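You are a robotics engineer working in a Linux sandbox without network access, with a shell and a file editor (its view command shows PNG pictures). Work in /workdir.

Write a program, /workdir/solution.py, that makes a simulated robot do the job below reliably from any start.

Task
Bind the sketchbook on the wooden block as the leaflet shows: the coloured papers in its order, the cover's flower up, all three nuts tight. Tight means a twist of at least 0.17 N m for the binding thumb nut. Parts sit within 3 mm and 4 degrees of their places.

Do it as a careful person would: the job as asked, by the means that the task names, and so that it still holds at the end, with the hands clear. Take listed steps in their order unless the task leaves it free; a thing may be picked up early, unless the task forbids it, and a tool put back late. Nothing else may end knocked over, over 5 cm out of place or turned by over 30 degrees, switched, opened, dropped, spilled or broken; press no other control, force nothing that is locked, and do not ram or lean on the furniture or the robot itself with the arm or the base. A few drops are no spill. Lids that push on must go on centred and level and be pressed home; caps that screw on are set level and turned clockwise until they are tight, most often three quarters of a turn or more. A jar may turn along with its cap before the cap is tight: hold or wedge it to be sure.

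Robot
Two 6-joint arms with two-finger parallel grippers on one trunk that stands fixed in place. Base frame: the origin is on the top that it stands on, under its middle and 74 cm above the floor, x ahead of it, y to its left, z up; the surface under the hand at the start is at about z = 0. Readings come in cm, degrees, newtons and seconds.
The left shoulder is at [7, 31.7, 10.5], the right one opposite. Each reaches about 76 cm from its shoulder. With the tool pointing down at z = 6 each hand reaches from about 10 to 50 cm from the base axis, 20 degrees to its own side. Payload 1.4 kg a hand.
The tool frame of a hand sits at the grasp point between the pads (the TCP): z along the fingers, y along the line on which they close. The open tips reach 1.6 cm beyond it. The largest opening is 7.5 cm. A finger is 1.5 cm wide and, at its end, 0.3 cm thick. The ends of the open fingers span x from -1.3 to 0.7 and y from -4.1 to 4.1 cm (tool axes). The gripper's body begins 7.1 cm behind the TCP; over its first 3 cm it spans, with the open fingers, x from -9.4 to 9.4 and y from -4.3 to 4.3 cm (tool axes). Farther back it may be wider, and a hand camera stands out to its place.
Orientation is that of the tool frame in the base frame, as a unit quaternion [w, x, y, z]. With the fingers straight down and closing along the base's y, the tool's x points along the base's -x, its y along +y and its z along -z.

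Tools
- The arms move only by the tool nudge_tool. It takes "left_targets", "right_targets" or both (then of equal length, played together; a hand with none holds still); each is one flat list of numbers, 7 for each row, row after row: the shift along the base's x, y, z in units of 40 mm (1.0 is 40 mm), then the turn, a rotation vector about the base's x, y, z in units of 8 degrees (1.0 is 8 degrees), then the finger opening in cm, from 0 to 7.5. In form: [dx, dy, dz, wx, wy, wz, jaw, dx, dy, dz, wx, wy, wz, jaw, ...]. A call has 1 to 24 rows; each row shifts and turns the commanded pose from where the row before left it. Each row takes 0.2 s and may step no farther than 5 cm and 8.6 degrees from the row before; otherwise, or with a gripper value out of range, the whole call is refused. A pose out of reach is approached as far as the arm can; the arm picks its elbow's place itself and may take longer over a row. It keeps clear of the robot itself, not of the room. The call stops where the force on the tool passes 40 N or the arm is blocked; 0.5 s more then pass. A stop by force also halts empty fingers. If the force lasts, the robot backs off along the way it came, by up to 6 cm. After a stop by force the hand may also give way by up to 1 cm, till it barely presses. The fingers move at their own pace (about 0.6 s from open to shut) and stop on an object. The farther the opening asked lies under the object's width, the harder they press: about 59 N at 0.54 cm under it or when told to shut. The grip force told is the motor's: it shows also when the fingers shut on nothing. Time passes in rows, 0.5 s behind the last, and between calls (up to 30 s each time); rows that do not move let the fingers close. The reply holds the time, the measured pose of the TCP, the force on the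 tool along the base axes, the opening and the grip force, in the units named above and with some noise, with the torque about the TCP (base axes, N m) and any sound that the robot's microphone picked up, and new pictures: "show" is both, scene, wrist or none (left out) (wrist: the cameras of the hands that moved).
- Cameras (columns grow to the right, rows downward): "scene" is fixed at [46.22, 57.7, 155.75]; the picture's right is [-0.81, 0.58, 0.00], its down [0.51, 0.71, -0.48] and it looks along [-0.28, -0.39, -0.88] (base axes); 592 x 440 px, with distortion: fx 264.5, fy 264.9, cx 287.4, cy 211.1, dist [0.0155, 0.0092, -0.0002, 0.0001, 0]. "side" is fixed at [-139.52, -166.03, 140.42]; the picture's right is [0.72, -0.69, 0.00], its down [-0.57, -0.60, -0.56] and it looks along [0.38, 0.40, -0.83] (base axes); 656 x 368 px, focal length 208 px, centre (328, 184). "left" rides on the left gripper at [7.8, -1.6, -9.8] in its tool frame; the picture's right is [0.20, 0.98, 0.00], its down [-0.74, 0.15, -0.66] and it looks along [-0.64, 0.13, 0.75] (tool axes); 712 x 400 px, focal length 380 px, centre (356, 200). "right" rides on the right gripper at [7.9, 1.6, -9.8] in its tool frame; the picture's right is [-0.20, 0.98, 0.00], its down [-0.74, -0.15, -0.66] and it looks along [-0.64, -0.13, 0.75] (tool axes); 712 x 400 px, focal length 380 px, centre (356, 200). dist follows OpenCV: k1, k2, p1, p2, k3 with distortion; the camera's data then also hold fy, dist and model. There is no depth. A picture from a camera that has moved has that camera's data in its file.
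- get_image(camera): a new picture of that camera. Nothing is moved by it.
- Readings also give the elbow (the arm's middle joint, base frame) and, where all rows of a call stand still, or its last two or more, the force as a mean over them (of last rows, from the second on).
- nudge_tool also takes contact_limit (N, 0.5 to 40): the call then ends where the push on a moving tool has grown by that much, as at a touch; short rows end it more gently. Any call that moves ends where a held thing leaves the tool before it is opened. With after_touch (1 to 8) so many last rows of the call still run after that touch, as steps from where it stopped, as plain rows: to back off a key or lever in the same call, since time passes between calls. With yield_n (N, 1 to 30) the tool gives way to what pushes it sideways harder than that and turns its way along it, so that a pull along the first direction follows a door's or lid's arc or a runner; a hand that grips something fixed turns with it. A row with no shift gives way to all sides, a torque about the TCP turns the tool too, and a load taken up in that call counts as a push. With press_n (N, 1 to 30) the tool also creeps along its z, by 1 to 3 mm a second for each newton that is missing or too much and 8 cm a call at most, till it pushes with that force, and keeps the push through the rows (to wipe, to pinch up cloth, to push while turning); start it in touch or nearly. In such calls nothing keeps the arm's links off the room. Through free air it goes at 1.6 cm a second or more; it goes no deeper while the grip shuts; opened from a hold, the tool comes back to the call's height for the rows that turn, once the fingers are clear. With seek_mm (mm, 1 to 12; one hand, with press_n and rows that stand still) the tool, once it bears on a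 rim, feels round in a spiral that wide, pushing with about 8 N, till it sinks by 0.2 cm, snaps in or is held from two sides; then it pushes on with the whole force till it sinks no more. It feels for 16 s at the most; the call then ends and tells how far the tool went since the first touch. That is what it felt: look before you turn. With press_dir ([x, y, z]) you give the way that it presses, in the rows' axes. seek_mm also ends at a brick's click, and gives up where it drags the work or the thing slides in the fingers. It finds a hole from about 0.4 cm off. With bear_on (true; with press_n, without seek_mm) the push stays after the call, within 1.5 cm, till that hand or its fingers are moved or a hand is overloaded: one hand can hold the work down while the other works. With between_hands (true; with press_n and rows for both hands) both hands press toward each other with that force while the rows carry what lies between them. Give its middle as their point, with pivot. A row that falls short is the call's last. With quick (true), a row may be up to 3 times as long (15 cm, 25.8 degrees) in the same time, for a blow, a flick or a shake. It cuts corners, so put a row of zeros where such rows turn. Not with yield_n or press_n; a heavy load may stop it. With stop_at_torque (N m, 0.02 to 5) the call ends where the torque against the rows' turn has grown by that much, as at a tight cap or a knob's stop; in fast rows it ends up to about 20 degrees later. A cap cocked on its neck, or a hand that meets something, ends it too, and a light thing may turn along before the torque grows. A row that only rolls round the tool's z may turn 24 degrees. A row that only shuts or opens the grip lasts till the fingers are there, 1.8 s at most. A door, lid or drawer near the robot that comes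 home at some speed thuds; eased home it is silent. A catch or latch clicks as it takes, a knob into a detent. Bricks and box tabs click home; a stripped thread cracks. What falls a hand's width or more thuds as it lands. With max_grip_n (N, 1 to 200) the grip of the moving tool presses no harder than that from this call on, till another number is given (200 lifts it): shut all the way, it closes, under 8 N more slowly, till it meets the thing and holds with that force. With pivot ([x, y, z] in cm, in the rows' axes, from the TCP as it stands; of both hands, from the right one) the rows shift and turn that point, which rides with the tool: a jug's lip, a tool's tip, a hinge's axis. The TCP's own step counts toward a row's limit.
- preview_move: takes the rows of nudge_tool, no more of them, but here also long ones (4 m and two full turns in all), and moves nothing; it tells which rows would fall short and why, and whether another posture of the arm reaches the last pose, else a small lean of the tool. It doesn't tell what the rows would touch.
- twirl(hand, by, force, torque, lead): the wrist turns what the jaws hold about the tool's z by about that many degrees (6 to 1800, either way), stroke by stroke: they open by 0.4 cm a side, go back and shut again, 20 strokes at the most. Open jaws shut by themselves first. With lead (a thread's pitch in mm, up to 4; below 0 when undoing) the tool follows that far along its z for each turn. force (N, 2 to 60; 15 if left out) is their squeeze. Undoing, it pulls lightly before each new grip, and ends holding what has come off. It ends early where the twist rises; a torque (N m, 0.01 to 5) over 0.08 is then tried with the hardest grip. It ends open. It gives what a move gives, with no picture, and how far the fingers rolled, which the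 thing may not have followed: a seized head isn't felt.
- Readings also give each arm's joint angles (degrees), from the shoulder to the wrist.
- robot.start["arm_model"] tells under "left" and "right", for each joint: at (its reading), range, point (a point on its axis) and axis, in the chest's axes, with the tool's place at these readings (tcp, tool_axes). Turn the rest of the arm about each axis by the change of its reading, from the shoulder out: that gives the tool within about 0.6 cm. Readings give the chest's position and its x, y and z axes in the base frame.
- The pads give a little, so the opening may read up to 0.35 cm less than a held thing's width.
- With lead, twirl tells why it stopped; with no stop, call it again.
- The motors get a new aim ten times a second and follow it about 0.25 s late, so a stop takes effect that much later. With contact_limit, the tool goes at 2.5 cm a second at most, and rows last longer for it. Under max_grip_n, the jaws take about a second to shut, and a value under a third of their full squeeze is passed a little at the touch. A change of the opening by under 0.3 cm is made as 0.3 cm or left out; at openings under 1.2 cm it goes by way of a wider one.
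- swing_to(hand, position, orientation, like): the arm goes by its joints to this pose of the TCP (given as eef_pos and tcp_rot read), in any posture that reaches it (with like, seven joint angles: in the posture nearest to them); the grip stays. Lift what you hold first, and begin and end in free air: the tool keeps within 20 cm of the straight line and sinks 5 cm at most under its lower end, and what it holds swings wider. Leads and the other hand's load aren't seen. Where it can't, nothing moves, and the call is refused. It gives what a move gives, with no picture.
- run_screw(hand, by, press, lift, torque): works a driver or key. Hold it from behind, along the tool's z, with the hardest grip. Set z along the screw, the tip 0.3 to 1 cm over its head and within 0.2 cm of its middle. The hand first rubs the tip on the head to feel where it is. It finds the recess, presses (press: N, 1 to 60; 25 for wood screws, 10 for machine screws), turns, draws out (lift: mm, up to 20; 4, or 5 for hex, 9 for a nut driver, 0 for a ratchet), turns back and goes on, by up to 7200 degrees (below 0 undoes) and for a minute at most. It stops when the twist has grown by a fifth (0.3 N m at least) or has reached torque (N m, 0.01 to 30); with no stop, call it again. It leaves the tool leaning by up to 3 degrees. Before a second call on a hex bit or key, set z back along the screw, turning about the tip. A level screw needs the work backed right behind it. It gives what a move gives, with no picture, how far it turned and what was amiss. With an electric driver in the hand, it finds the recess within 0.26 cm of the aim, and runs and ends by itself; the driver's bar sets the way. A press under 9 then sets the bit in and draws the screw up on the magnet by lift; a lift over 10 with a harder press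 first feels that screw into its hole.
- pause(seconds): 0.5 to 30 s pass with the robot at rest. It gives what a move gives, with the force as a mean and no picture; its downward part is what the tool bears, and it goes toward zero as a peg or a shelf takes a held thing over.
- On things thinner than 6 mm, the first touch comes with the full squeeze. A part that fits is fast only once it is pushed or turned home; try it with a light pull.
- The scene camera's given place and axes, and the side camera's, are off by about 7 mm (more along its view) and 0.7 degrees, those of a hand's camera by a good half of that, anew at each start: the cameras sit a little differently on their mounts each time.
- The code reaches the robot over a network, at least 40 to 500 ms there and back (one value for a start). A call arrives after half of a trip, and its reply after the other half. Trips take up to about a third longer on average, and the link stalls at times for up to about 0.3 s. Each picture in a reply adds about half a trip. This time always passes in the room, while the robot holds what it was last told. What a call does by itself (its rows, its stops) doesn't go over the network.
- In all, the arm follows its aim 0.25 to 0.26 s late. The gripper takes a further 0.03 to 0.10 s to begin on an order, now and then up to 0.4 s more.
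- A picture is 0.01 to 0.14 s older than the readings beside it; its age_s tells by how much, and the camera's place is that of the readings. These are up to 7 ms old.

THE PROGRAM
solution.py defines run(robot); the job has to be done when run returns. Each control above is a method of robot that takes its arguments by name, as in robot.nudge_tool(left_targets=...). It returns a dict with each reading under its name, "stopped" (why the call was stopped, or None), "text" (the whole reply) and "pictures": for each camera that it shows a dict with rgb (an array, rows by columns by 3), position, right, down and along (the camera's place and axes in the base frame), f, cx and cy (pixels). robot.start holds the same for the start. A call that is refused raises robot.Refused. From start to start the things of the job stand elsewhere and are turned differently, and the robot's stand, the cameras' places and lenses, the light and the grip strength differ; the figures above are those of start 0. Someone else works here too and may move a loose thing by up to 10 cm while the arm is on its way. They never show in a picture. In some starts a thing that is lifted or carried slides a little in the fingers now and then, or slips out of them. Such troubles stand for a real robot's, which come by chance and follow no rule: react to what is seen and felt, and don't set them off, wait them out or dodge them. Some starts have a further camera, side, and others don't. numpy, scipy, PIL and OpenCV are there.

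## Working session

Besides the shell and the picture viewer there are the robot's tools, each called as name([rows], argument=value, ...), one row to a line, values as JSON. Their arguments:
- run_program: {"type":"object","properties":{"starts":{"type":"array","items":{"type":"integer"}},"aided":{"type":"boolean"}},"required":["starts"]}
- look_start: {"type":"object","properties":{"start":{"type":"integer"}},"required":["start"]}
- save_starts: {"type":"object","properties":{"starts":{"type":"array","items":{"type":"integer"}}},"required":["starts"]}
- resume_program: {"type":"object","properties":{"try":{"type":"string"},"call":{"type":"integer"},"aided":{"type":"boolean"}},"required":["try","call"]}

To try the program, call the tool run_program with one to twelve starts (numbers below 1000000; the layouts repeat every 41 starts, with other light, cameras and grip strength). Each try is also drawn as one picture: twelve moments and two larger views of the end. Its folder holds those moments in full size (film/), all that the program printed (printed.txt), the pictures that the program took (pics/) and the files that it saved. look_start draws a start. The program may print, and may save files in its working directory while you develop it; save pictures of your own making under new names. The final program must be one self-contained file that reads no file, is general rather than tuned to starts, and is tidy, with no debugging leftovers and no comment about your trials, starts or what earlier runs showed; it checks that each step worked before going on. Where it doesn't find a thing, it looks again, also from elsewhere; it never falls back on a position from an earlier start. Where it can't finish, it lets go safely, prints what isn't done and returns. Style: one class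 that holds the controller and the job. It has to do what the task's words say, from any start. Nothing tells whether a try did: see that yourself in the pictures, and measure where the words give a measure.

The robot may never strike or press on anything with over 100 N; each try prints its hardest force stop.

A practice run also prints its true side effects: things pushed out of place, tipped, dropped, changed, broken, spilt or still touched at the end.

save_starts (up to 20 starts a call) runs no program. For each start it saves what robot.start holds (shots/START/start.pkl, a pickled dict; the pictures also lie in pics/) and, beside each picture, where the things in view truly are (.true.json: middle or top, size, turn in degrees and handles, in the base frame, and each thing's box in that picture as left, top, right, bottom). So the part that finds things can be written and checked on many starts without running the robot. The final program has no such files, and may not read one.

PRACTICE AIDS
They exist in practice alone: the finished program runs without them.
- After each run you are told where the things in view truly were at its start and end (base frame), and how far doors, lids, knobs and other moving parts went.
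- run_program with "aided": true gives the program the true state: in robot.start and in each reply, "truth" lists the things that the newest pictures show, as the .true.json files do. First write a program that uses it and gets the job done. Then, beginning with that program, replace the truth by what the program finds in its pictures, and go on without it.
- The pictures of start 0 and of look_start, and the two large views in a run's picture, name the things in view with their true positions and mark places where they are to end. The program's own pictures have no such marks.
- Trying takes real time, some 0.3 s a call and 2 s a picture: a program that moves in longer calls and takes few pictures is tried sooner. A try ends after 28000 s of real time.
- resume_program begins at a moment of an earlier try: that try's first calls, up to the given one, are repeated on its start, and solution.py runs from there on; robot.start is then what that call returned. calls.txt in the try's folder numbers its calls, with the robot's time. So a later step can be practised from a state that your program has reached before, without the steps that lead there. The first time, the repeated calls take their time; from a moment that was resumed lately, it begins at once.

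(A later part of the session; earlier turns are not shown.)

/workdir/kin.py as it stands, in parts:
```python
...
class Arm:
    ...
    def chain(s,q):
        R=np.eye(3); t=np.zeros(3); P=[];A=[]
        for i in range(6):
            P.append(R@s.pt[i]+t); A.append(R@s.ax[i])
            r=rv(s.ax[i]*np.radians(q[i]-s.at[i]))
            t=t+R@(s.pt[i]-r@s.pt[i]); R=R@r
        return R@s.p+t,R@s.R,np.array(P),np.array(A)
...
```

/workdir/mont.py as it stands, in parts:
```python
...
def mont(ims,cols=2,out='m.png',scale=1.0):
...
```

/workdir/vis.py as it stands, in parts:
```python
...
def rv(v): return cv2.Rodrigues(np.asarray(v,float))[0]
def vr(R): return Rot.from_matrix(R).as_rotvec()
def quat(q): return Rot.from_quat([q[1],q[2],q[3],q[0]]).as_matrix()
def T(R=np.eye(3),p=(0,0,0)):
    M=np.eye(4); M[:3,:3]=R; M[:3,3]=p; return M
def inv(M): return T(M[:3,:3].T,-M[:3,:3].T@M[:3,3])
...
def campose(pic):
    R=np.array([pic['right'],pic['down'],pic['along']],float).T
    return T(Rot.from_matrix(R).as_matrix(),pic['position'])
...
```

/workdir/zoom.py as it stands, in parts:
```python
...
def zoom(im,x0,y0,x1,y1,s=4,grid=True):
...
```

```bash
cd /workdir; cat > t6.py <<'E'
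from vis import *; from kin import Arm
from scipy.optimize import least_squares
np.set_printoptions(precision=2,suppress=True,linewidth=170)
out=pickle.load(open('cal7.pkl','rb'))
def grav(a,q):
    p,R,P,A=a.chain(q)
    M=[(1,(P[1]+P[2])/2,1.5),(2,(P[2]+P[3])/2,1.0),(3,(P[3]+P[4])/2,.47),(4,P[5]-3*R[:,2],.4),(5,P[5]+3*R[:,2],.7)]
    return np.array([sum(m*9.81*np.cross((c-P[j])/100,[0,0,-1])@A[j] for k,c,m in M if k>=j) for j in range(6)])
for run,(B,res) in out.items():
  st=pickle.load(open(f'shots/{run.split("start")[1]}/start.pkl','rb'))
  for h in('left',):
   for name,sb,sg in(('base',1,1e-3),('gain',1e-3,1),('both',1,1)):
    a=Arm(st,h); rs=[r for r in res if r['h']==h and r['frac']>.8]
    for r in rs:
        M=B@r['tool']; r['qq']=a.ik(M[:3,3],M[:3,:3],r['q'])[0]; r['g']=grav(a,r['qq']); r['X']=inv(r['tool'])@r['c0']
    q0=np.array([0,10,80,80,90,0])
    def f(x,raw=False):
        o=[]
        for r in rs:
            p,R=a.fk(r['qq']+x[:6]+x[12:18]*r['g']+x[24:30]*np.sin(np.radians(r['qq']-q0)))
            c=inv(B)@T(p=a.pt[0])@T(rv(np.radians(x[21:24])),x[18:21])@T(p=-a.pt[0])@T(R,p)@r['X']@T(rv(np.radians(x[9:12])),x[6:9])
            e=np.r_[r['c'][:3,3]-c[:3,3],vr(r['c'][:3,:3]@c[:3,:3].T)]
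            S=np.linalg.inv(r['H'])*9+np.diag([.07]*3+[.0025]*3)**2
            o.append(np.r_[e[:3],np.degrees(e[3:])] if raw else np.linalg.solve(np.linalg.cholesky(S),e))
        if raw: return np.array(o)
        return np.r_[np.concatenate(o),x/np.r_[[3]*6,[.5]*3,[.5]*3,.01,.3,.3,1,1,1,[sb]*6,[sg*2]*6]]
    s=least_squares(f,np.zeros(30),loss='soft_l1'); e=f(s.x,True)
    print(run,name,'cost %.0f'%s.cost,'off',s.x[:6],'mount',s.x[6:12],'comp',s.x[12:18],'\n    base',s.x[18:24],'gain',s.x[24:],'rms',e.std(0))
E
python3 t6.py
```

```text
007_start2 base cost 22 off [ 0.05  0.68 -0.45  2.3   0.1  -1.22] mount [ 0.15 -0.11 -0.15 -0.09  0.45  0.36] comp [-0.    0.02  0.03  0.76  0.95 -0.  ] 
    base [ 1.07 -0.   -0.39  0.11 -1.12 -0.01] gain [ 0. -0. -0.  0. -0. -0.] rms [0.1  0.07 0.07 0.08 0.15 0.15]
007_start2 gain cost 109 off [ 0.16  1.23 -1.14  1.77  0.23 -1.05] mount [ 0.16 -0.09  0.    0.11  0.37  0.35] comp [ 0.    0.01 -0.07  0.73  0.03  0.  ] 
    base [ 0.  0.  0.  0. -0. -0.] gain [-0.55 -0.79  0.   -1.23 -0.34  0.09] rms [0.13 0.18 0.15 0.51 0.26 0.31]
007_start2 both cost 21 off [ 0.05  0.7  -0.34  2.26  0.09 -1.22] mount [ 0.15 -0.11 -0.17 -0.06  0.44  0.36] comp [-0.    0.01 -0.01  0.93  0.04 -0.  ] 
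    base [ 1.09  0.01 -0.44  0.13 -1.12 -0.  ] gain [ 0.05 -0.17 -0.38  0.87 -0.44 -0.07] rms [0.09 0.07 0.06 0.08 0.15 0.14]
007_start4 base cost 16 off [ 0.76  0.43  0.38  1.5   2.26 -1.06] mount [ 0.25  0.17 -0.55 -0.17 -0.18 -0.19] comp [ 0.    0.04  0.05  0.68  0.64 -0.  ] 
    base [ 1.04 -0.24 -0.23 -0.02 -1.31 -0.08] gain [ 0. -0.  0.  0. -0. -0.] rms [0.04 0.07 0.03 0.09 0.05 0.12]
007_start4 gain cost 124 off [ 1.29  0.9   0.1   0.66  2.39 -0.6 ] mount [ 0.23  0.25 -0.57  0.06 -0.29 -0.31] comp [-0.   -0.   -0.08  1.   -0.01  0.  ] 
    base [ 0. -0.  0.  0. -0. -0.] gain [-0.33 -0.54 -0.16 -1.32 -0.01  0.11] rms [0.12 0.16 0.15 0.65 0.2  0.22]
007_start4 both cost 15 off [ 0.75  0.22  0.6   1.29  2.26 -1.08] mount [ 0.25  0.16 -0.55 -0.17 -0.18 -0.19] comp [ 0.    0.06  0.05  0.8   0.01 -0.  ] 
    base [ 1.06 -0.25 -0.15 -0.02 -1.32 -0.08] gain [ 0.05 -0.17 -0.02  0.48 -0.31 -0.07] rms [0.04 0.07 0.03 0.1  0.05 0.1 ]
007_start10 base cost 15 off [-0.2   0.42 -0.1   0.54 -0.94 -0.7 ] mount [-0.09 -0.09  0.55  0.17 -0.06 -0.  ] comp [-0.    0.03  0.    0.48  0.55  0.  ] 
    base [ 0.2   0.14 -0.24  0.05 -0.92  0.02] gain [-0. -0. -0.  0. -0. -0.] rms [0.05 0.11 0.03 0.15 0.09 0.11]
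007_start10 gain cost 54 off [-0.38 -0.7   0.66 -0.63 -0.98 -0.82] mount [-0.08  0.02  0.45  0.24 -0.03  0.03] comp [-0.    0.08  0.01  0.82 -0.02  0.  ] 
    base [-0.  0.  0. -0. -0.  0.] gain [ 0.06 -0.53 -0.08  2.35  0.01 -0.03] rms [0.07 0.15 0.08 0.43 0.15 0.11]
007_start10 both cost 14 off [-0.21  0.26  0.06  0.3  -0.94 -0.71] mount [-0.08 -0.1   0.55  0.17 -0.07 -0.01] comp [-0.    0.06  0.01  0.64  0.01  0.  ] 
    base [ 0.19  0.13 -0.17  0.04 -0.93  0.02] gain [-0.02 -0.24 -0.05  0.63 -0.28 -0.07] rms [0.05 0.11 0.03 0.15 0.08 0.09]
```

```bash
cd /workdir; cat > t7.py <<'E'
from vis import *; from zoom import zoom; from mont import mont
np.set_printoptions(precision=2,suppress=True,linewidth=170)
log=pickle.load(open('runs/007_start2/log.pkl','rb'))
st=[l['pic']['rgb'].astype(float) for l in log if l['cam']=='right' and l['r']['right_width']>7]
m=np.percentile(st,75,axis=0).astype(np.uint8)[:,:,::-1]
m=(255*(m/255.)**.6).astype(np.uint8)
mont([zoom(m,60,110,712,400,2)],1)
Xs={'left':[],'right':[]}
for i in range(44):
    s=pickle.load(open(f'shots/{i}/start.pkl','rb'))
    for h in Xs:
        X=inv(T(quat(s[h+'_tcp_rot']),s[h+'_eef_pos']))@campose(s['pictures'][h]); Xs[h].append(np.r_[X[:3,3],np.degrees(vr(X[:3,:3]))])
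for h in Xs: print(h,np.mean(Xs[h],0),np.std(Xs[h],0))
E
python3 t7.py
```

```text
left [  7.87  -1.64  -9.79 -34.35 -28.    74.74] [0.05 0.05 0.03 0.07 0.09 0.08]
right [  7.84   1.64  -9.81 -29.46 -36.26  96.79] [0.05 0.05 0.02 0.07 0.08 0.07]
```

View /workdir/m.png

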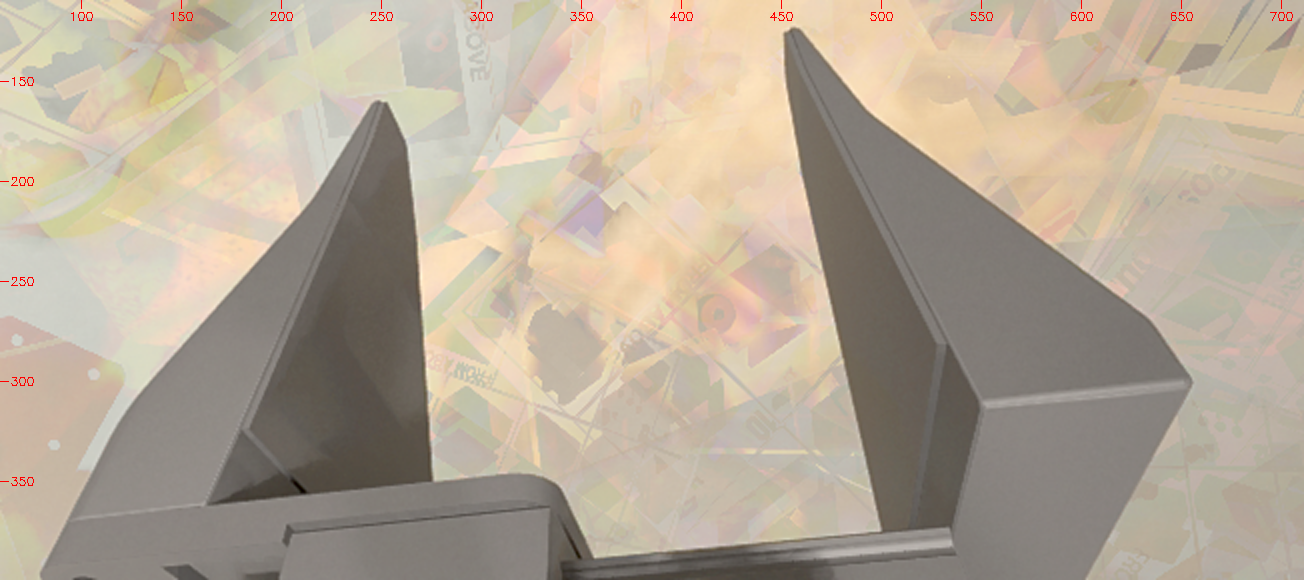

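```bash
cd /workdir && ls && cat aik.py && cat dev.py && cat vis.py
```

```text
__pycache__
aik.py
cal7.pkl
cams5.pkl
dev.py
feas.py
feas2.py
kin.py
m.png
m2.png
mont.py
pics
runs
shots
solution.py
start0
summ.py
summ2.py
summ3.py
t1.py
t2.py
t3.py
t4.py
t5.py
t6.py
t7.py
vis.py
zoom.py
import numpy as np
from scipy.spatial.transform import Rotation as Rot
def rv(v): return Rot.from_rotvec(v).as_matrix()
def Rx(a): return rv([np.radians(a),0,0])
def Ry(a): return rv([0,np.radians(a),0])
def Rz(a): return rv([0,0,np.radians(a)])
DOWN=np.diag([-1.,1,-1])
LO=np.array([-148,-88,2,-88,2,-118.]); HI=np.array([173,118,175,88,178,118.])
def aik(side,p,R):
    s=1 if side=='left' else -1
    w=np.array(p)-16.63*R[:,2]-4.41*R[:,0]-[6.02,30*s,10.5]
    th=np.arctan2(w[1],w[0]); rho=np.hypot(w[0],w[1])
    M=Rz(-np.degrees(th))@R; z=M[:,2]
    phi=np.arcsin(np.clip(z[1],-1,1)); pitch=np.arctan2(z[0],z[2])
    if pitch<-0.5: pitch+=2*np.pi
    R0=Ry(np.degrees(pitch)-90)@Rz(np.degrees(phi))@np.array([[0,0,1.],[0,1,0],[-1,0,0]])
    N=R0.T@M; roll=np.degrees(np.arctan2(N[1,0],N[0,0]))
    a=rho-2-7.4*np.sin(pitch); b=w[2]-7.4*np.cos(pitch); d=np.hypot(a,b)
    L1,L2=26.4,np.hypot(24.5,6); c=(d*d-L1*L1-L2*L2)/(2*L1*L2)
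    if abs(c)>1: return None
    e=np.arccos(c); j2=np.arctan2(a,b)-np.arctan2(L2*np.sin(e),L1+L2*np.cos(e))
    j2=np.degrees(j2); j3=np.degrees(e+np.arctan2(6,24.5))
    return np.array([-s*np.degrees(th),j2,j3,np.degrees(pitch)-j2-j3,90+s*np.degrees(phi),-s*roll])
def margin(q): return -99 if q is None else min((q-LO).min(),(HI-q).min())
if __name__=='__main__':
    import pickle; from kin import Arm
    s=pickle.load(open('shots/0/start.pkl','rb')); np.set_printoptions(precision=1,suppress=True,linewidth=150)
    for side in('left','right'):
        a=Arm(s,side)
        for q in ([10,20,100,30,60,40],[-40,-20,150,-30,140,-90]):
            print(q,aik(side,*a.fk(np.array(q,float))))
import numpy as np, pickle, time
from vis import *
from aik import aik, margin, Rx, Ry, Rz, DOWN, LO, HI
from kin import Arm
np.set_printoptions(precision=2,suppress=True,linewidth=170)
H=np.array([[0,0,1.],[0,1,0],[-1,0,0]])
class Dev:
    def __init__(s,robot):
        s.robot=robot; s.r=robot.start; s.log=[]
        st=pickle.load(open('/workdir/shots/0/start.pkl','rb'))
        s.arm={h:Arm(st,h) for h in('left','right')}; s.jaw={h:7.5 if s.r[h+'_width']>7 else 0 for h in('left','right')}
    def pose(s,h): return T(quat(s.r[h+'_tcp_rot']),s.r[h+'_eef_pos'])
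    def q(s,h): return np.array(s.r[h+'_joint angles'])[[0,1,3,4,5,6]]
    def rows(s,h,rows,**kw):
        for i in range(0,len(rows),24):
            s.r=s.robot.nudge_tool(**{h+'_targets':[float(x) for r in rows[i:i+24] for x in r]},**kw)
            if s.r['stopped']: print('  stopped:',s.r['stopped']); break
    def row(s,h,d=(0,0,0),w=(0,0,0)): return list(np.array(d)/4)+list(np.array(w)/8)+[s.jaw[h]]
    def rel(s,h,d=(0,0,0),w=(0,0,0),n=None,hold=0,**kw):
        n=n or int(max(1,np.ceil(np.linalg.norm(d)/3),np.ceil(np.linalg.norm(w)/7)))
        s.rows(h,[s.row(h,np.array(d)/n,np.array(w)/n)]*n+[s.row(h)]*hold,**kw)
    def go(s,h,p,R,n=None,**kw):
        M=s.pose(h); s.rel(h,np.array(p)-M[:3,3],np.degrees(vr(R@M[:3,:3].T)),n,**kw); s.rep(h,p,R)
    def rep(s,h,p,R):
        M=s.pose(h); print('go',h,np.array(p),'err',M[:3,3]-p,np.degrees(vr(M[:3,:3]@R.T)),s.q(h),s.r[h+'_contact_force'],'t',s.r['t'])
    def goq(s,h,p,R,**kw):
        q1=aik(h,p,R); assert margin(q1)>0,q1
        M=s.pose(h); q0=aik(h,M[:3,3],M[:3,:3]); n=2
        while True:
            P=[s.arm[h].fk(q0+(q1-q0)*k/n) for k in range(n+1)]
            d=[(b[0]-a[0],np.degrees(vr(b[1]@a[1].T))) for a,b in zip(P,P[1:])]
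            if max(max(np.linalg.norm(a)/4,np.linalg.norm(b)/8) for a,b in d)<1: break
            n+=1
        s.rows(h,[s.row(h,a,b) for a,b in d],**kw); s.rep(h,p,R)
    def grip(s,h,w,**kw):
        s.jaw[h]=w; s.rows(h,[s.row(h)]*2,**kw); print('grip',h,w,s.r[h+'_width'],s.r[h+'_gripper_force'])
    def pic(s,c,tag=''):
        r=s.robot.get_image(camera=c); p=r['pictures'][c]
        s.log.append(dict(tag=tag,cam=c,pic=p,r={k:v for k,v in s.r.items() if k not in('pictures','arm_model')},truth=r.get('truth')))
        return p
    def save(s): pickle.dump(s.log,open('log.pkl','wb'))
    def goj(s,h,q,**kw):
        p,R=s.arm[h].fk(np.array(q,float)); s.goq(h,p,R,**kw)
import numpy as np, cv2, json, pickle
from scipy.spatial.transform import Rotation as Rot
from scipy import ndimage
def rv(v): return cv2.Rodrigues(np.asarray(v,float))[0]
def vr(R): return Rot.from_matrix(R).as_rotvec()
def quat(q): return Rot.from_quat([q[1],q[2],q[3],q[0]]).as_matrix()
def T(R=np.eye(3),p=(0,0,0)):
    M=np.eye(4); M[:3,:3]=R; M[:3,3]=p; return M
def inv(M): return T(M[:3,:3].T,-M[:3,:3].T@M[:3,3])
def ap(M,P): return np.asarray(P,float)@M[:3,:3].T+M[:3,3]
def campose(pic):
    R=np.array([pic['right'],pic['down'],pic['along']],float).T
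    return T(Rot.from_matrix(R).as_matrix(),pic['position'])
def loadpic(f):
    d=json.load(open(f[:-4]+'.json')); d['rgb']=cv2.imread(f)[:,:,::-1].copy(); return d
F=380.3; C=np.array([355.5,199.5])
def proj(cam,P):
    Q=ap(inv(cam),P); return Q[...,:2]/np.maximum(Q[...,2:],1e-3)*F+C,Q[...,2]
def ray(cam,u):
    u=np.asarray(u,float); d=np.concatenate([(u-C)/F,np.ones(u.shape[:-1]+(1,))],-1); return d@cam[:3,:3].T
def onplane(cam,u,val,ax=2):
    d=ray(cam,u); return cam[:3,3]+d*((val-cam[ax,3])/d[...,ax])[...,None]
def box(c,s): return (np.array(c,float),np.array(s,float)/2)
SLOTS={'blue':(-7.2,-25.5,.5),'back':(-3.2,-25.5,.3),'brown':(.8,-25.5,.5),'yellow':(4.8,-25.5,.5),'front':(-7.2,25.5,.3),'green':(-3.2,25.5,.5),'white':(.8,25.5,.5),'pink':(4.8,25.5,.5)}
def world():
    b={'board':box((-6,0,.45),(30,80,.9)),'block':box((0,0,3.4),(9,18,5)),'strip':box((-15.5,-27,2.15),(2.2,14.8,.5))}
    for k,(x,y,t) in SLOTS.items(): b[k]=box((x,y,6.8),(t,14.8,11.8))
    return b
def edges(boxes,eye,step=0.5):
    P=[];D=[];I=[]
    for n,(c,h) in enumerate(boxes):
        for a in range(3):
            b,d=(a+1)%3,(a+2)%3
            m=int(max(1,min(2*h[a]/step,120)))
            if h[a]<.3: continue
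            t=(np.arange(m)+.5)/m*2-1
            for sb in(-1,1):
                for sd in(-1,1):
                    if sb*(eye[b]-c[b])>h[b] or sd*(eye[d]-c[d])>h[d]:
                        p=np.tile(c,(m,1)); p[:,a]+=t*h[a]; p[:,b]+=sb*h[b]; p[:,d]+=sd*h[d]
                        P.append(p); D.append(np.tile(np.eye(3)[a],(m,1))); I.append(np.full(m,n))
    return np.vstack(P),np.vstack(D),np.concatenate(I)
def hidden(boxes,eye,P,eps=.03):
    d=P-eye; d[np.abs(d)<1e-9]=1e-9; out=np.zeros(len(P),bool)
    for c,h in boxes:
        t0=(c-h+eps-eye)/d; t1=(c+h-eps-eye)/d
        a=np.minimum(t0,t1).max(1); b=np.maximum(t0,t1).min(1)
        out|=(a<b)&(a<1)&(b>0)
    return out
def prep(rgb): return cv2.GaussianBlur(np.log(rgb.astype(np.float32)+25),(0,0),.6)
def sample(img,U):
    sh=U.shape[:-1]; U=U.reshape(-1,U.shape[-2],2).astype(np.float32)
    return cv2.remap(img,U[...,0],U[...,1],cv2.INTER_LINEAR,borderMode=cv2.BORDER_REPLICATE).reshape(sh+img.shape[2:])
FM=np.zeros((400,712),np.uint8)
cv2.fillPoly(FM,[np.array([[258,100],[280,115],[215,370],[380,335],[440,335],[450,150],[475,140],[625,290],[690,400],[85,400],[25,300],[60,250],[170,195]])],1)
cv2.fillPoly(FM,[np.array([[280,115],[215,370],[380,335],[440,335],[450,150]])],0)
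def visible(boxes,cam,mask,step=.5,occl=()):
    eye=cam[:3,3]; P,D,I=edges(boxes,eye,step)
    u,z=proj(cam,P); ok=(z>3)&(u[:,0]>4)&(u[:,0]<707)&(u[:,1]>4)&(u[:,1]<395)
    P,D,I,u=P[ok],D[ok],I[ok],u[ok]
    ok=~hidden(list(boxes)+list(occl),eye,P)&(mask[u[:,1].astype(int),u[:,0].astype(int)]==0)
    return P[ok],D[ok],I[ok]
def normals(cam,P,D):
    u,_=proj(cam,P); t=proj(cam,P+.01*D)[0]-u; t/=np.linalg.norm(t,axis=1)[:,None]+1e-12
    return u,t,np.c_[-t[:,1],t[:,0]]
def search(L,u,t,n,r,nh=3):
    s=np.arange(-r-2,r+2.1,.5); k=np.arange(-3,4,1.5)
    U=u[:,None,None]+k[None,:,None,None]*t[:,None,None]+s[None,None,:,None]*n[:,None,None]
    pr=sample(L,U).mean(1)
    g=np.linalg.norm(pr[:,3:]-pr[:,:-3],axis=2); s=(s[3:]+s[:-3])/2
    pk=(g[:,1:-1]>=g[:,:-2])&(g[:,1:-1]>g[:,2:])
    v=np.where(pk,g[:,1:-1],0); i=np.argsort(-v,1)[:,:nh]; R=np.arange(len(u))[:,None]
    a,b,c=g[R,i],g[R,i+1],g[R,i+2]
    off=s[i+1]+.25*(a-c)/np.minimum(a-2*b+c,-1e-6)
    v=v[R,i]; return np.where(v>0,off,99),v
def step(cam,x): return T(rv(x[3:])@cam[:3,:3],cam[:3,3]+x[:3])
def jac(cam,P,n):
    Q=ap(inv(cam),P); g=np.c_[n*F/Q[:,2:],-(n*Q[:,:2]).sum(1)*F/Q[:,2]**2]@cam[:3,:3].T
    return -np.c_[g,np.cross(P-cam[:3,3],g)]
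def coarse(L,boxes,cam,mask,rng=55):
    P,D,I=visible(boxes,cam,mask,1.0)
    gx=cv2.Sobel(L,-1,1,0)/8; gy=cv2.Sobel(L,-1,0,1)/8
    maps=[]
    for k in range(8):
        a=k*np.pi/8; g=np.linalg.norm(gx*np.cos(a)+gy*np.sin(a),axis=2)-np.linalg.norm(-gx*np.sin(a)+gy*np.cos(a),axis=2)
        g=np.clip((g-.015)/.05,0,1)*(mask==0); g=cv2.GaussianBlur(cv2.dilate(g.astype(np.float32),np.ones((5,5))),(0,0),2); maps.append(np.pad(g,100))
    maps=np.array(maps); best=(-1,)
    A=np.arange(-rng,rng+1,4)/F
    for roll in np.radians(np.arange(-6,6.1,1.5)):
        c0=T(cam[:3,:3]@rv([0,0,roll]),cam[:3,3]); u,t,n=normals(c0,P,D)
        o=np.round(np.arctan2(n[:,1],n[:,0])/np.pi*8).astype(int)%8; x,y=((u-C)/F).T
        a,b=np.meshgrid(A,A); a=a.ravel()[:,None]; b=b.ravel()[:,None]
        w=1-a*x-b*y; U=((x+a)/w*F+C[0]+100.5).astype(int).clip(0,911); V=((y+b)/w*F+C[1]+100.5).astype(int).clip(0,599)
        sc=maps[o,V,U].mean(1); i=sc.argmax()
        if sc[i]>best[0]: best=(sc[i],T(c0[:3,:3]@rv([b[i,0],-a[i,0],0]),cam[:3,3]))
    return best[1],best[0]
def track(L,boxes,cam,mask,prior=None,sig=(1.5,.08),radii=(12,8,5,3,2),occl=()):
    prior=cam if prior is None else prior
    W=np.r_[[1/sig[0]]*3,[1/sig[1]]*3]
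    for r in radii:
        P,D,I=visible(boxes,cam,mask,.5,occl)
        u,t,n=normals(cam,P,D); off,v=search(L,u,t,n,r); q=np.clip((v-.03)/.1,0,1)
        tgt=(u*n).sum(1)[:,None]+off
        for it in range(6):
            s=max(.5,r/(1.5+it*.7))
            res=tgt-(proj(cam,P)[0]*n).sum(1)[:,None]
            w=q*np.exp(-.5*(res/s)**2); w=w/(w.sum(1,keepdims=True)+.1)
            e=(w*res).sum(1)/(w.sum(1)+1e-9); w=w.sum(1)/s**2
            J=jac(cam,P,n); x0=np.r_[cam[:3,3]-prior[:3,3],vr(cam[:3,:3]@prior[:3,:3].T)]
            H=J.T@(J*w[:,None])+np.diag(W**2)
            cam=step(cam,np.linalg.solve(H,J.T@(w*e)-W**2*x0))
    good=w*s*s>.5
    return cam,dict(H=H,frac=good.mean(),n=good.sum(),rms=np.sqrt((e[good]**2).mean()),P=P,good=good,e=e,I=I,nrm=n)
def draw(rgb,cam,info,s=1):
    im=cv2.resize(rgb[:,:,::-1],None,fx=s,fy=s,interpolation=cv2.INTER_CUBIC); u,_=proj(cam,info['P'])
    for p,g in zip(u,info['good']): cv2.circle(im,(int((p[0]+.5)*s),int((p[1]+.5)*s)),1,(0,255,0) if g else (0,0,255),-1)
    return im
def fixtures():
    b={}
    for sy in(-1,1):
        b['cf%d'%sy]=box((-4.92,sy*6.75,1.5),(.7,3,1.2)); b['cs%d'%sy]=box((0,sy*9.42,1.5),(3,.7,1.2))
        for s2 in(-1,1):
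            for k,(x,y,t) in SLOTS.items():
                if y*sy>0:
                    for s3 in(-1,1): b[k+'p%d%d'%(s2,s3)]=box((x+s3*(t/2+.1+.62),y+s2*2.7,2.4),(1.25,1.5,3))
        b['rest%d'%sy]=box((-15.5,-27+sy*2.75,1.4),(5,1,1))
    return b
```

```bash
cd /workdir && cat kin.py && cat t6.py && cat solution.py && cat mont.py zoom.py && ls runs && cat shots/0/pics/000_left.true.json | head -c 3000
```

```text
import numpy as np, pickle
from scipy.spatial.transform import Rotation as Rot
def rv(v): return Rot.from_rotvec(v).as_matrix()
IDX=[0,1,3,4,5,6]
class Arm:
    def __init__(s,start,side):
        m=start['arm_model'][side]
        s.at=np.array(m['at'])[IDX]; s.rng=np.array(m['range'])[IDX]
        c=np.array(start['chest position'])
        s.pt=np.array(m['point'])[IDX]+c; ax=np.array(m['axis'])[IDX]; s.ax=ax/np.linalg.norm(ax,axis=1)[:,None]
        s.p=np.array(m['tcp'])+c; s.R=Rot.from_matrix(np.array(m['tool_axes']).T).as_matrix()
    def chain(s,q):
        R=np.eye(3); t=np.zeros(3); P=[];A=[]
        for i in range(6):
            P.append(R@s.pt[i]+t); A.append(R@s.ax[i])
            r=rv(s.ax[i]*np.radians(q[i]-s.at[i]))
            t=t+R@(s.pt[i]-r@s.pt[i]); R=R@r
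        return R@s.p+t,R@s.R,np.array(P),np.array(A)
    def fk(s,q): return s.chain(q)[:2]
    def ik(s,p,R,q0,it=60):
        q=np.array(q0,float)
        for k in range(it):
            pp,RR,P,A=s.chain(q)
            e=np.r_[p-pp,15*Rot.from_matrix(R@RR.T).as_rotvec()]
            if np.linalg.norm(e)<1e-3: break
            J=np.vstack([np.cross(A,pp-P).T,15*A.T])
            dq=np.degrees(np.linalg.solve(J.T@J+0.05*np.eye(6),J.T@e))
            dq*=min(1,20/np.abs(dq).max())
            q=np.clip(q+dq,s.rng[:,0],s.rng[:,1])
        return q,np.linalg.norm(e)
if __name__=='__main__':
    s=pickle.load(open('shots/0/start.pkl','rb'))
    np.set_printoptions(precision=2,suppress=True,linewidth=150)
    for side in('left','right'):
        a=Arm(s,side)
        for q in ([0,0,90,0,90,0],[0,0,90,0,100,0],[0,0,90,0,90,90],[10,0,90,0,90,0]):
            p,R,P,A=a.chain(np.array(q,float)); print(side,q,p,'x',R[:,0],'y',R[:,1],'z',R[:,2])
        print(a.chain(np.array([0,0,90,0,90,0.]))[2:])
from vis import *; from kin import Arm
from scipy.optimize import least_squares
np.set_printoptions(precision=2,suppress=True,linewidth=170)
out=pickle.load(open('cal7.pkl','rb'))
def grav(a,q):
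    p,R,P,A=a.chain(q)
    M=[(1,(P[1]+P[2])/2,1.5),(2,(P[2]+P[3])/2,1.0),(3,(P[3]+P[4])/2,.47),(4,P[5]-3*R[:,2],.4),(5,P[5]+3*R[:,2],.7)]
    return np.array([sum(m*9.81*np.cross((c-P[j])/100,[0,0,-1])@A[j] for k,c,m in M if k>=j) for j in range(6)])
for run,(B,res) in out.items():
  st=pickle.load(open(f'shots/{run.split("start")[1]}/start.pkl','rb'))
  for h in('left',):
   for name,sb,sg in(('base',1,1e-3),('gain',1e-3,1),('both',1,1)):
    a=Arm(st,h); rs=[r for r in res if r['h']==h and r['frac']>.8]
    for r in rs:
        M=B@r['tool']; r['qq']=a.ik(M[:3,3],M[:3,:3],r['q'])[0]; r['g']=grav(a,r['qq']); r['X']=inv(r['tool'])@r['c0']
    q0=np.array([0,10,80,80,90,0])
    def f(x,raw=False):
        o=[]
        for r in rs:
            p,R=a.fk(r['qq']+x[:6]+x[12:18]*r['g']+x[24:30]*np.sin(np.radians(r['qq']-q0)))
            c=inv(B)@T(p=a.pt[0])@T(rv(np.radians(x[21:24])),x[18:21])@T(p=-a.pt[0])@T(R,p)@r['X']@T(rv(np.radians(x[9:12])),x[6:9])
            e=np.r_[r['c'][:3,3]-c[:3,3],vr(r['c'][:3,:3]@c[:3,:3].T)]
            S=np.linalg.inv(r['H'])*9+np.diag([.07]*3+[.0025]*3)**2
            o.append(np.r_[e[:3],np.degrees(e[3:])] if raw else np.linalg.solve(np.linalg.cholesky(S),e))
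        if raw: return np.array(o)
        return np.r_[np.concatenate(o),x/np.r_[[3]*6,[.5]*3,[.5]*3,.01,.3,.3,1,1,1,[sb]*6,[sg*2]*6]]
    s=least_squares(f,np.zeros(30),loss='soft_l1'); e=f(s.x,True)
    print(run,name,'cost %.0f'%s.cost,'off',s.x[:6],'mount',s.x[6:12],'comp',s.x[12:18],'\n    base',s.x[18:24],'gain',s.x[24:],'rms',e.std(0))
import sys; sys.path.insert(0,'/workdir')
from dev import *
def run(robot):
    d=Dev(robot); L='left'; R='right'
    try:
        b=[t for t in robot.start['truth'] if t['name']=='binding block'][0]['centre']; B=np.array([b[0],b[1],0])
        p=d.pose(L)[:3,3]; d.go(L,[p[0],p[1],16.5 if p[0]<30 else 13.5],DOWN)
        q=d.q(L); d.goj(L,[q[0],0,82,84,90,q[5]])
        for q in ([-70,0,82,85,50,90],[-45,0,82,85,50,90],[-20,0,82,85,50,90],[5,0,82,85,50,90],[30,0,82,85,50,90],[55,0,82,85,130,-90],[20,-20,102,85,130,-90],[-15,10,72,85,130,-90],[-30,-20,102,85,90,-30],[0,-30,115,85,90,0],[30,-20,102,85,90,30]):
            d.goj(L,q); d.pic(L,'survey')
        for p,M in (([-12,-20,16],DOWN),([-8,-22,17],Rz(-90)@DOWN),([-5,0,16],DOWN),([0,0,12.5],DOWN),([2,0,18],Ry(-12)@DOWN),([-8,5,10],Rz(70)@DOWN),([-8,16,17],Rz(90)@DOWN),([0,19,18],Rx(30)@Rz(90)@DOWN),([-5,0,20],Ry(-15)@DOWN),([0,-19,18],Rx(-30)@Rz(-90)@DOWN)):
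            if margin(aik(L,B+p,M))>0: d.goq(L,B+p,M); d.pic(L,'near')
        d.goj(L,[-50,-10,92,85,90,-50]); 
        d.goj(R,[0,0,82,84,90,0])
        for q in ([35,0,82,85,50,90],[45,15,67,85,50,90],[60,25,50,85,50,90],[70,20,62,85,130,-90],[60,20,62,85,90,0],[50,0,90,85,90,30],[60,40,50,50,90,-80],[65,40,50,50,90,80]):
            d.goj(R,q); d.pic(R,'survey')
        d.goq(R,B+[-8,-8,20],Rz(25)@Ry(10)@H@Rz(90)); d.pic(R,'place')
        d.goq(R,B+[-6,-4,12],Rz(25)@Ry(5)@H@Rz(90)); d.grip(R,0); d.pic(R,'place')
        d.goj(L,[-10,-10,92,85,90,-10]); d.pic(L,'see right')
        d.goj(L,[-30,0,82,85,50,90]); d.pic(L,'see right')
    finally: d.save()
import sys, cv2, numpy as np
def mont(ims,cols=2,out='m.png',scale=1.0):
    ims=[cv2.imread(i) if isinstance(i,str) else i for i in ims]
    rows=[]
    for i in range(0,len(ims),cols):
        r=ims[i:i+cols]; h=max(a.shape[0] for a in r)
        rows.append(np.hstack([cv2.copyMakeBorder(a,0,h-a.shape[0],0,0,cv2.BORDER_CONSTANT) for a in r]))
    w=max(r.shape[1] for r in rows)
    m=np.vstack([cv2.copyMakeBorder(r,0,0,0,w-r.shape[1],cv2.BORDER_CONSTANT) for r in rows])
    if scale!=1: m=cv2.resize(m,None,fx=scale,fy=scale,interpolation=cv2.INTER_AREA if scale<1 else cv2.INTER_CUBIC)
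    cv2.imwrite(out,m)
if __name__=='__main__':
    mont(sys.argv[3:],int(sys.argv[1]),scale=float(sys.argv[2]))
import sys, cv2, numpy as np
def zoom(im,x0,y0,x1,y1,s=4,grid=True):
    if isinstance(im,str): im=cv2.imread(im)
    z=cv2.resize(im[y0:y1,x0:x1],None,fx=s,fy=s,interpolation=cv2.INTER_CUBIC)
    if grid:
        st=20 if s>=3 else 50
        for x in range((x0//st+1)*st,x1,st):
            X=int((x-x0+.5)*s); cv2.line(z,(X,0),(X,8),(0,0,255),1); cv2.putText(z,str(x),(X-12,20),0,.4,(0,0,255),1)
        for y in range((y0//st+1)*st,y1,st):
            Y=int((y-y0+.5)*s); cv2.line(z,(0,Y),(8,Y),(0,0,255),1); cv2.putText(z,str(y),(10,Y+4),0,.4,(0,0,255),1)
    return z
if __name__=='__main__':
    cv2.imwrite('m.png',zoom(sys.argv[1],*map(int,sys.argv[2:7])))
004_start2
005_start0
006_start2
007_start10
007_start2
007_start4
{"time_s": 0.0, "things": [{"name": "post bar", "centre": [28.8, 58.7, 3.5], "size": [14.0, 1.6, 5.1], "yaw": 89.0, "tilt": 0, "foot_top_z": [0.9, 6.0], "box": [312, 206, 453, 280]}, {"name": "back cover", "centre": [37.8, 8.5, 6.8], "size": [14.8, 11.8, 0.3], "yaw": 90.0, "tilt": 90, "foot_top_z": [0.9, 12.7]}, {"name": "white paper block", "centre": [41.8, 59.5, 6.8], "size": [14.8, 11.8, 0.5], "yaw": 90.0, "tilt": 90, "foot_top_z": [0.9, 12.7]}, {"name": "yellow paper block", "centre": [45.8, 8.5, 6.8], "size": [14.8, 11.8, 0.5], "yaw": 90.0, "tilt": 90, "foot_top_z": [0.9, 12.7]}, {"name": "pink paper block", "centre": [45.8, 59.5, 6.8], "size": [14.8, 11.8, 0.5], "yaw": 90.0, "tilt": 90, "foot_top_z": [0.9, 12.7]}, {"name": "blue paper block", "centre": [33.8, 8.5, 6.8], "size": [14.8, 11.8, 0.5], "yaw": 90.0, "tilt": 90, "foot_top_z": [0.9, 12.7]}, {"name": "green paper block", "centre": [37.8, 59.5, 6.8], "size": [14.8, 11.8, 0.5], "yaw":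 90.0, "tilt": 90, "foot_top_z": [0.9, 12.7]}, {"name": "brown paper block", "centre": [41.8, 8.5, 6.8], "size": [14.8, 11.8, 0.5], "yaw": 90.0, "tilt": 90, "foot_top_z": [0.9, 12.7]}, {"name": "front cover", "centre": [33.8, 59.5, 6.8], "size": [14.8, 11.8, 0.3], "yaw": 90.0, "tilt": 90, "foot_top_z": [0.9, 12.7], "box": [293, 255, 450, 395]}, {"name": "spine strip", "centre": [25.5, 7.0, 2.2], "size": [14.8, 2.2, 0.5], "yaw": -90.0, "tilt": 0, "foot_top_z": [1.9, 2.4]}, {"name": "binding thumb nut", "centre": [25.2, 31.2, 1.5], "size": [2.4, 2.4, 1.2], "yaw": 41.0, "tilt": 0, "foot_top_z": [0.9, 2.1], "box": [0, 120, 29, 157]}, {"name": "binding thumb nut", "centre": [42.0, 47.4, 1.5], "size": [2.4, 2.4, 1.2], "yaw": 100.0, "tilt": 0, "foot_top_z": [0.9, 2.1], "box": [242, 300, 269, 321]}, {"name": "yellow t-shirt", "centre": [43.7, -21.0, 2.2], "corners": [[44.0, -30.5, 1.7], [54.3, -17.9, 1.0], [38.1, -9.4, 0.5], [32.7, -22.8, 1.5]], "top_z": 6.5, "own_corners": [[38.7, -23.3, 0.3], [44.1, -20.4, 0.2], [46.9, -27.2, 0.1], [39.3, -9.5, 0.1]], "lies_open": 0.22, "neck": [48.2, -17.5, 0.2]}, {"name": "bookbinding board", "centre": [35.0, 34.0, 2.0], "size": [80.0, 30.0, 3.9], "yaw": -90.0, "tilt": 0, "foot_top_z": [0.0, 3.9], "box": [0, 53, 649, 348]}, {"name": "binding block", "centre": [41.0, 34.0, 3.4], "size": [18.0, 9.0, 5.0], "yaw": -90.0, "tilt": 0, "foot_top_z": [0.9, 5.9], "box": [0, 242, 97, 353]}]}
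```

View /workdir/runs/007_start2/film.png

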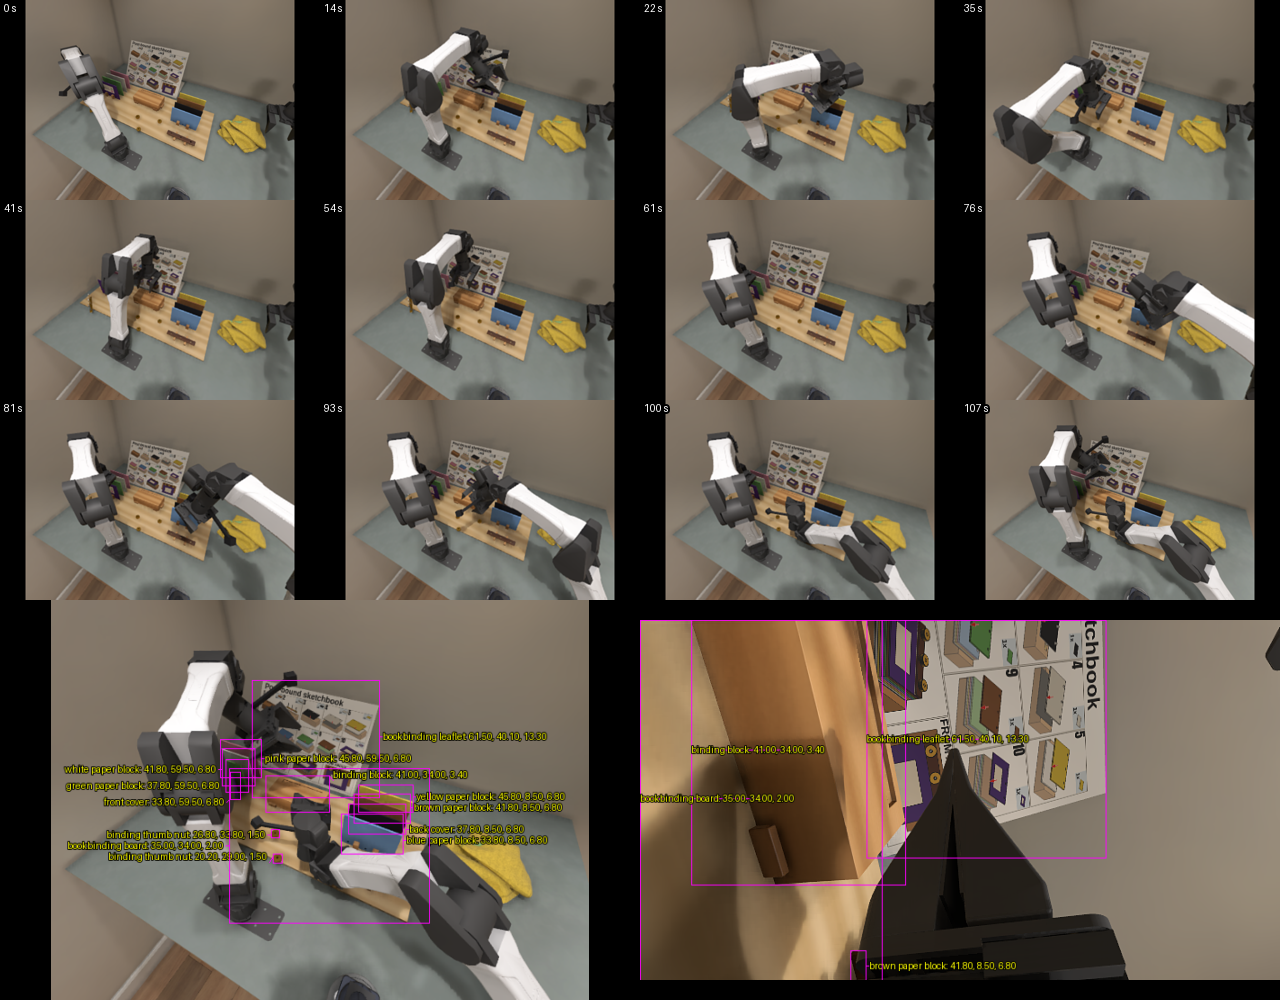

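```bash
cd /workdir && ls runs/007_start2 runs/007_start2/pics | head -100; python mont.py 3 0.7 $(ls runs/007_start2/pics/*left.png | head -21)
```

```text
runs/007_start2:
calls.txt
film
film.png
log.pkl
pics
printed.txt
solution.py

runs/007_start2/pics:
000_left.json
000_left.png
000_right.json
000_right.png
000_scene.json
000_scene.png
005_left.json
005_left.png
007_left.json
007_left.png
009_left.json
009_left.png
012_left.json
012_left.png
014_left.json
014_left.png
018_left.json
018_left.png
020_left.json
020_left.png
023_left.json
023_left.png
025_left.json
025_left.png
028_left.json
028_left.png
030_left.json
030_left.png
032_left.json
032_left.png
035_left.json
035_left.png
037_left.json
037_left.png
039_left.json
039_left.png
042_left.json
042_left.png
044_left.json
044_left.png
047_left.json
047_left.png
049_left.json
049_left.png
054_right.json
054_right.png
057_right.json
057_right.png
059_right.json
059_right.png
063_right.json
063_right.png
066_right.json
066_right.png
068_right.json
068_right.png
071_right.json
071_right.png
074_right.json
074_right.png
076_right.json
076_right.png
080_right.json
080_right.png
082_left.json
082_left.png
085_left.json
085_left.png
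```

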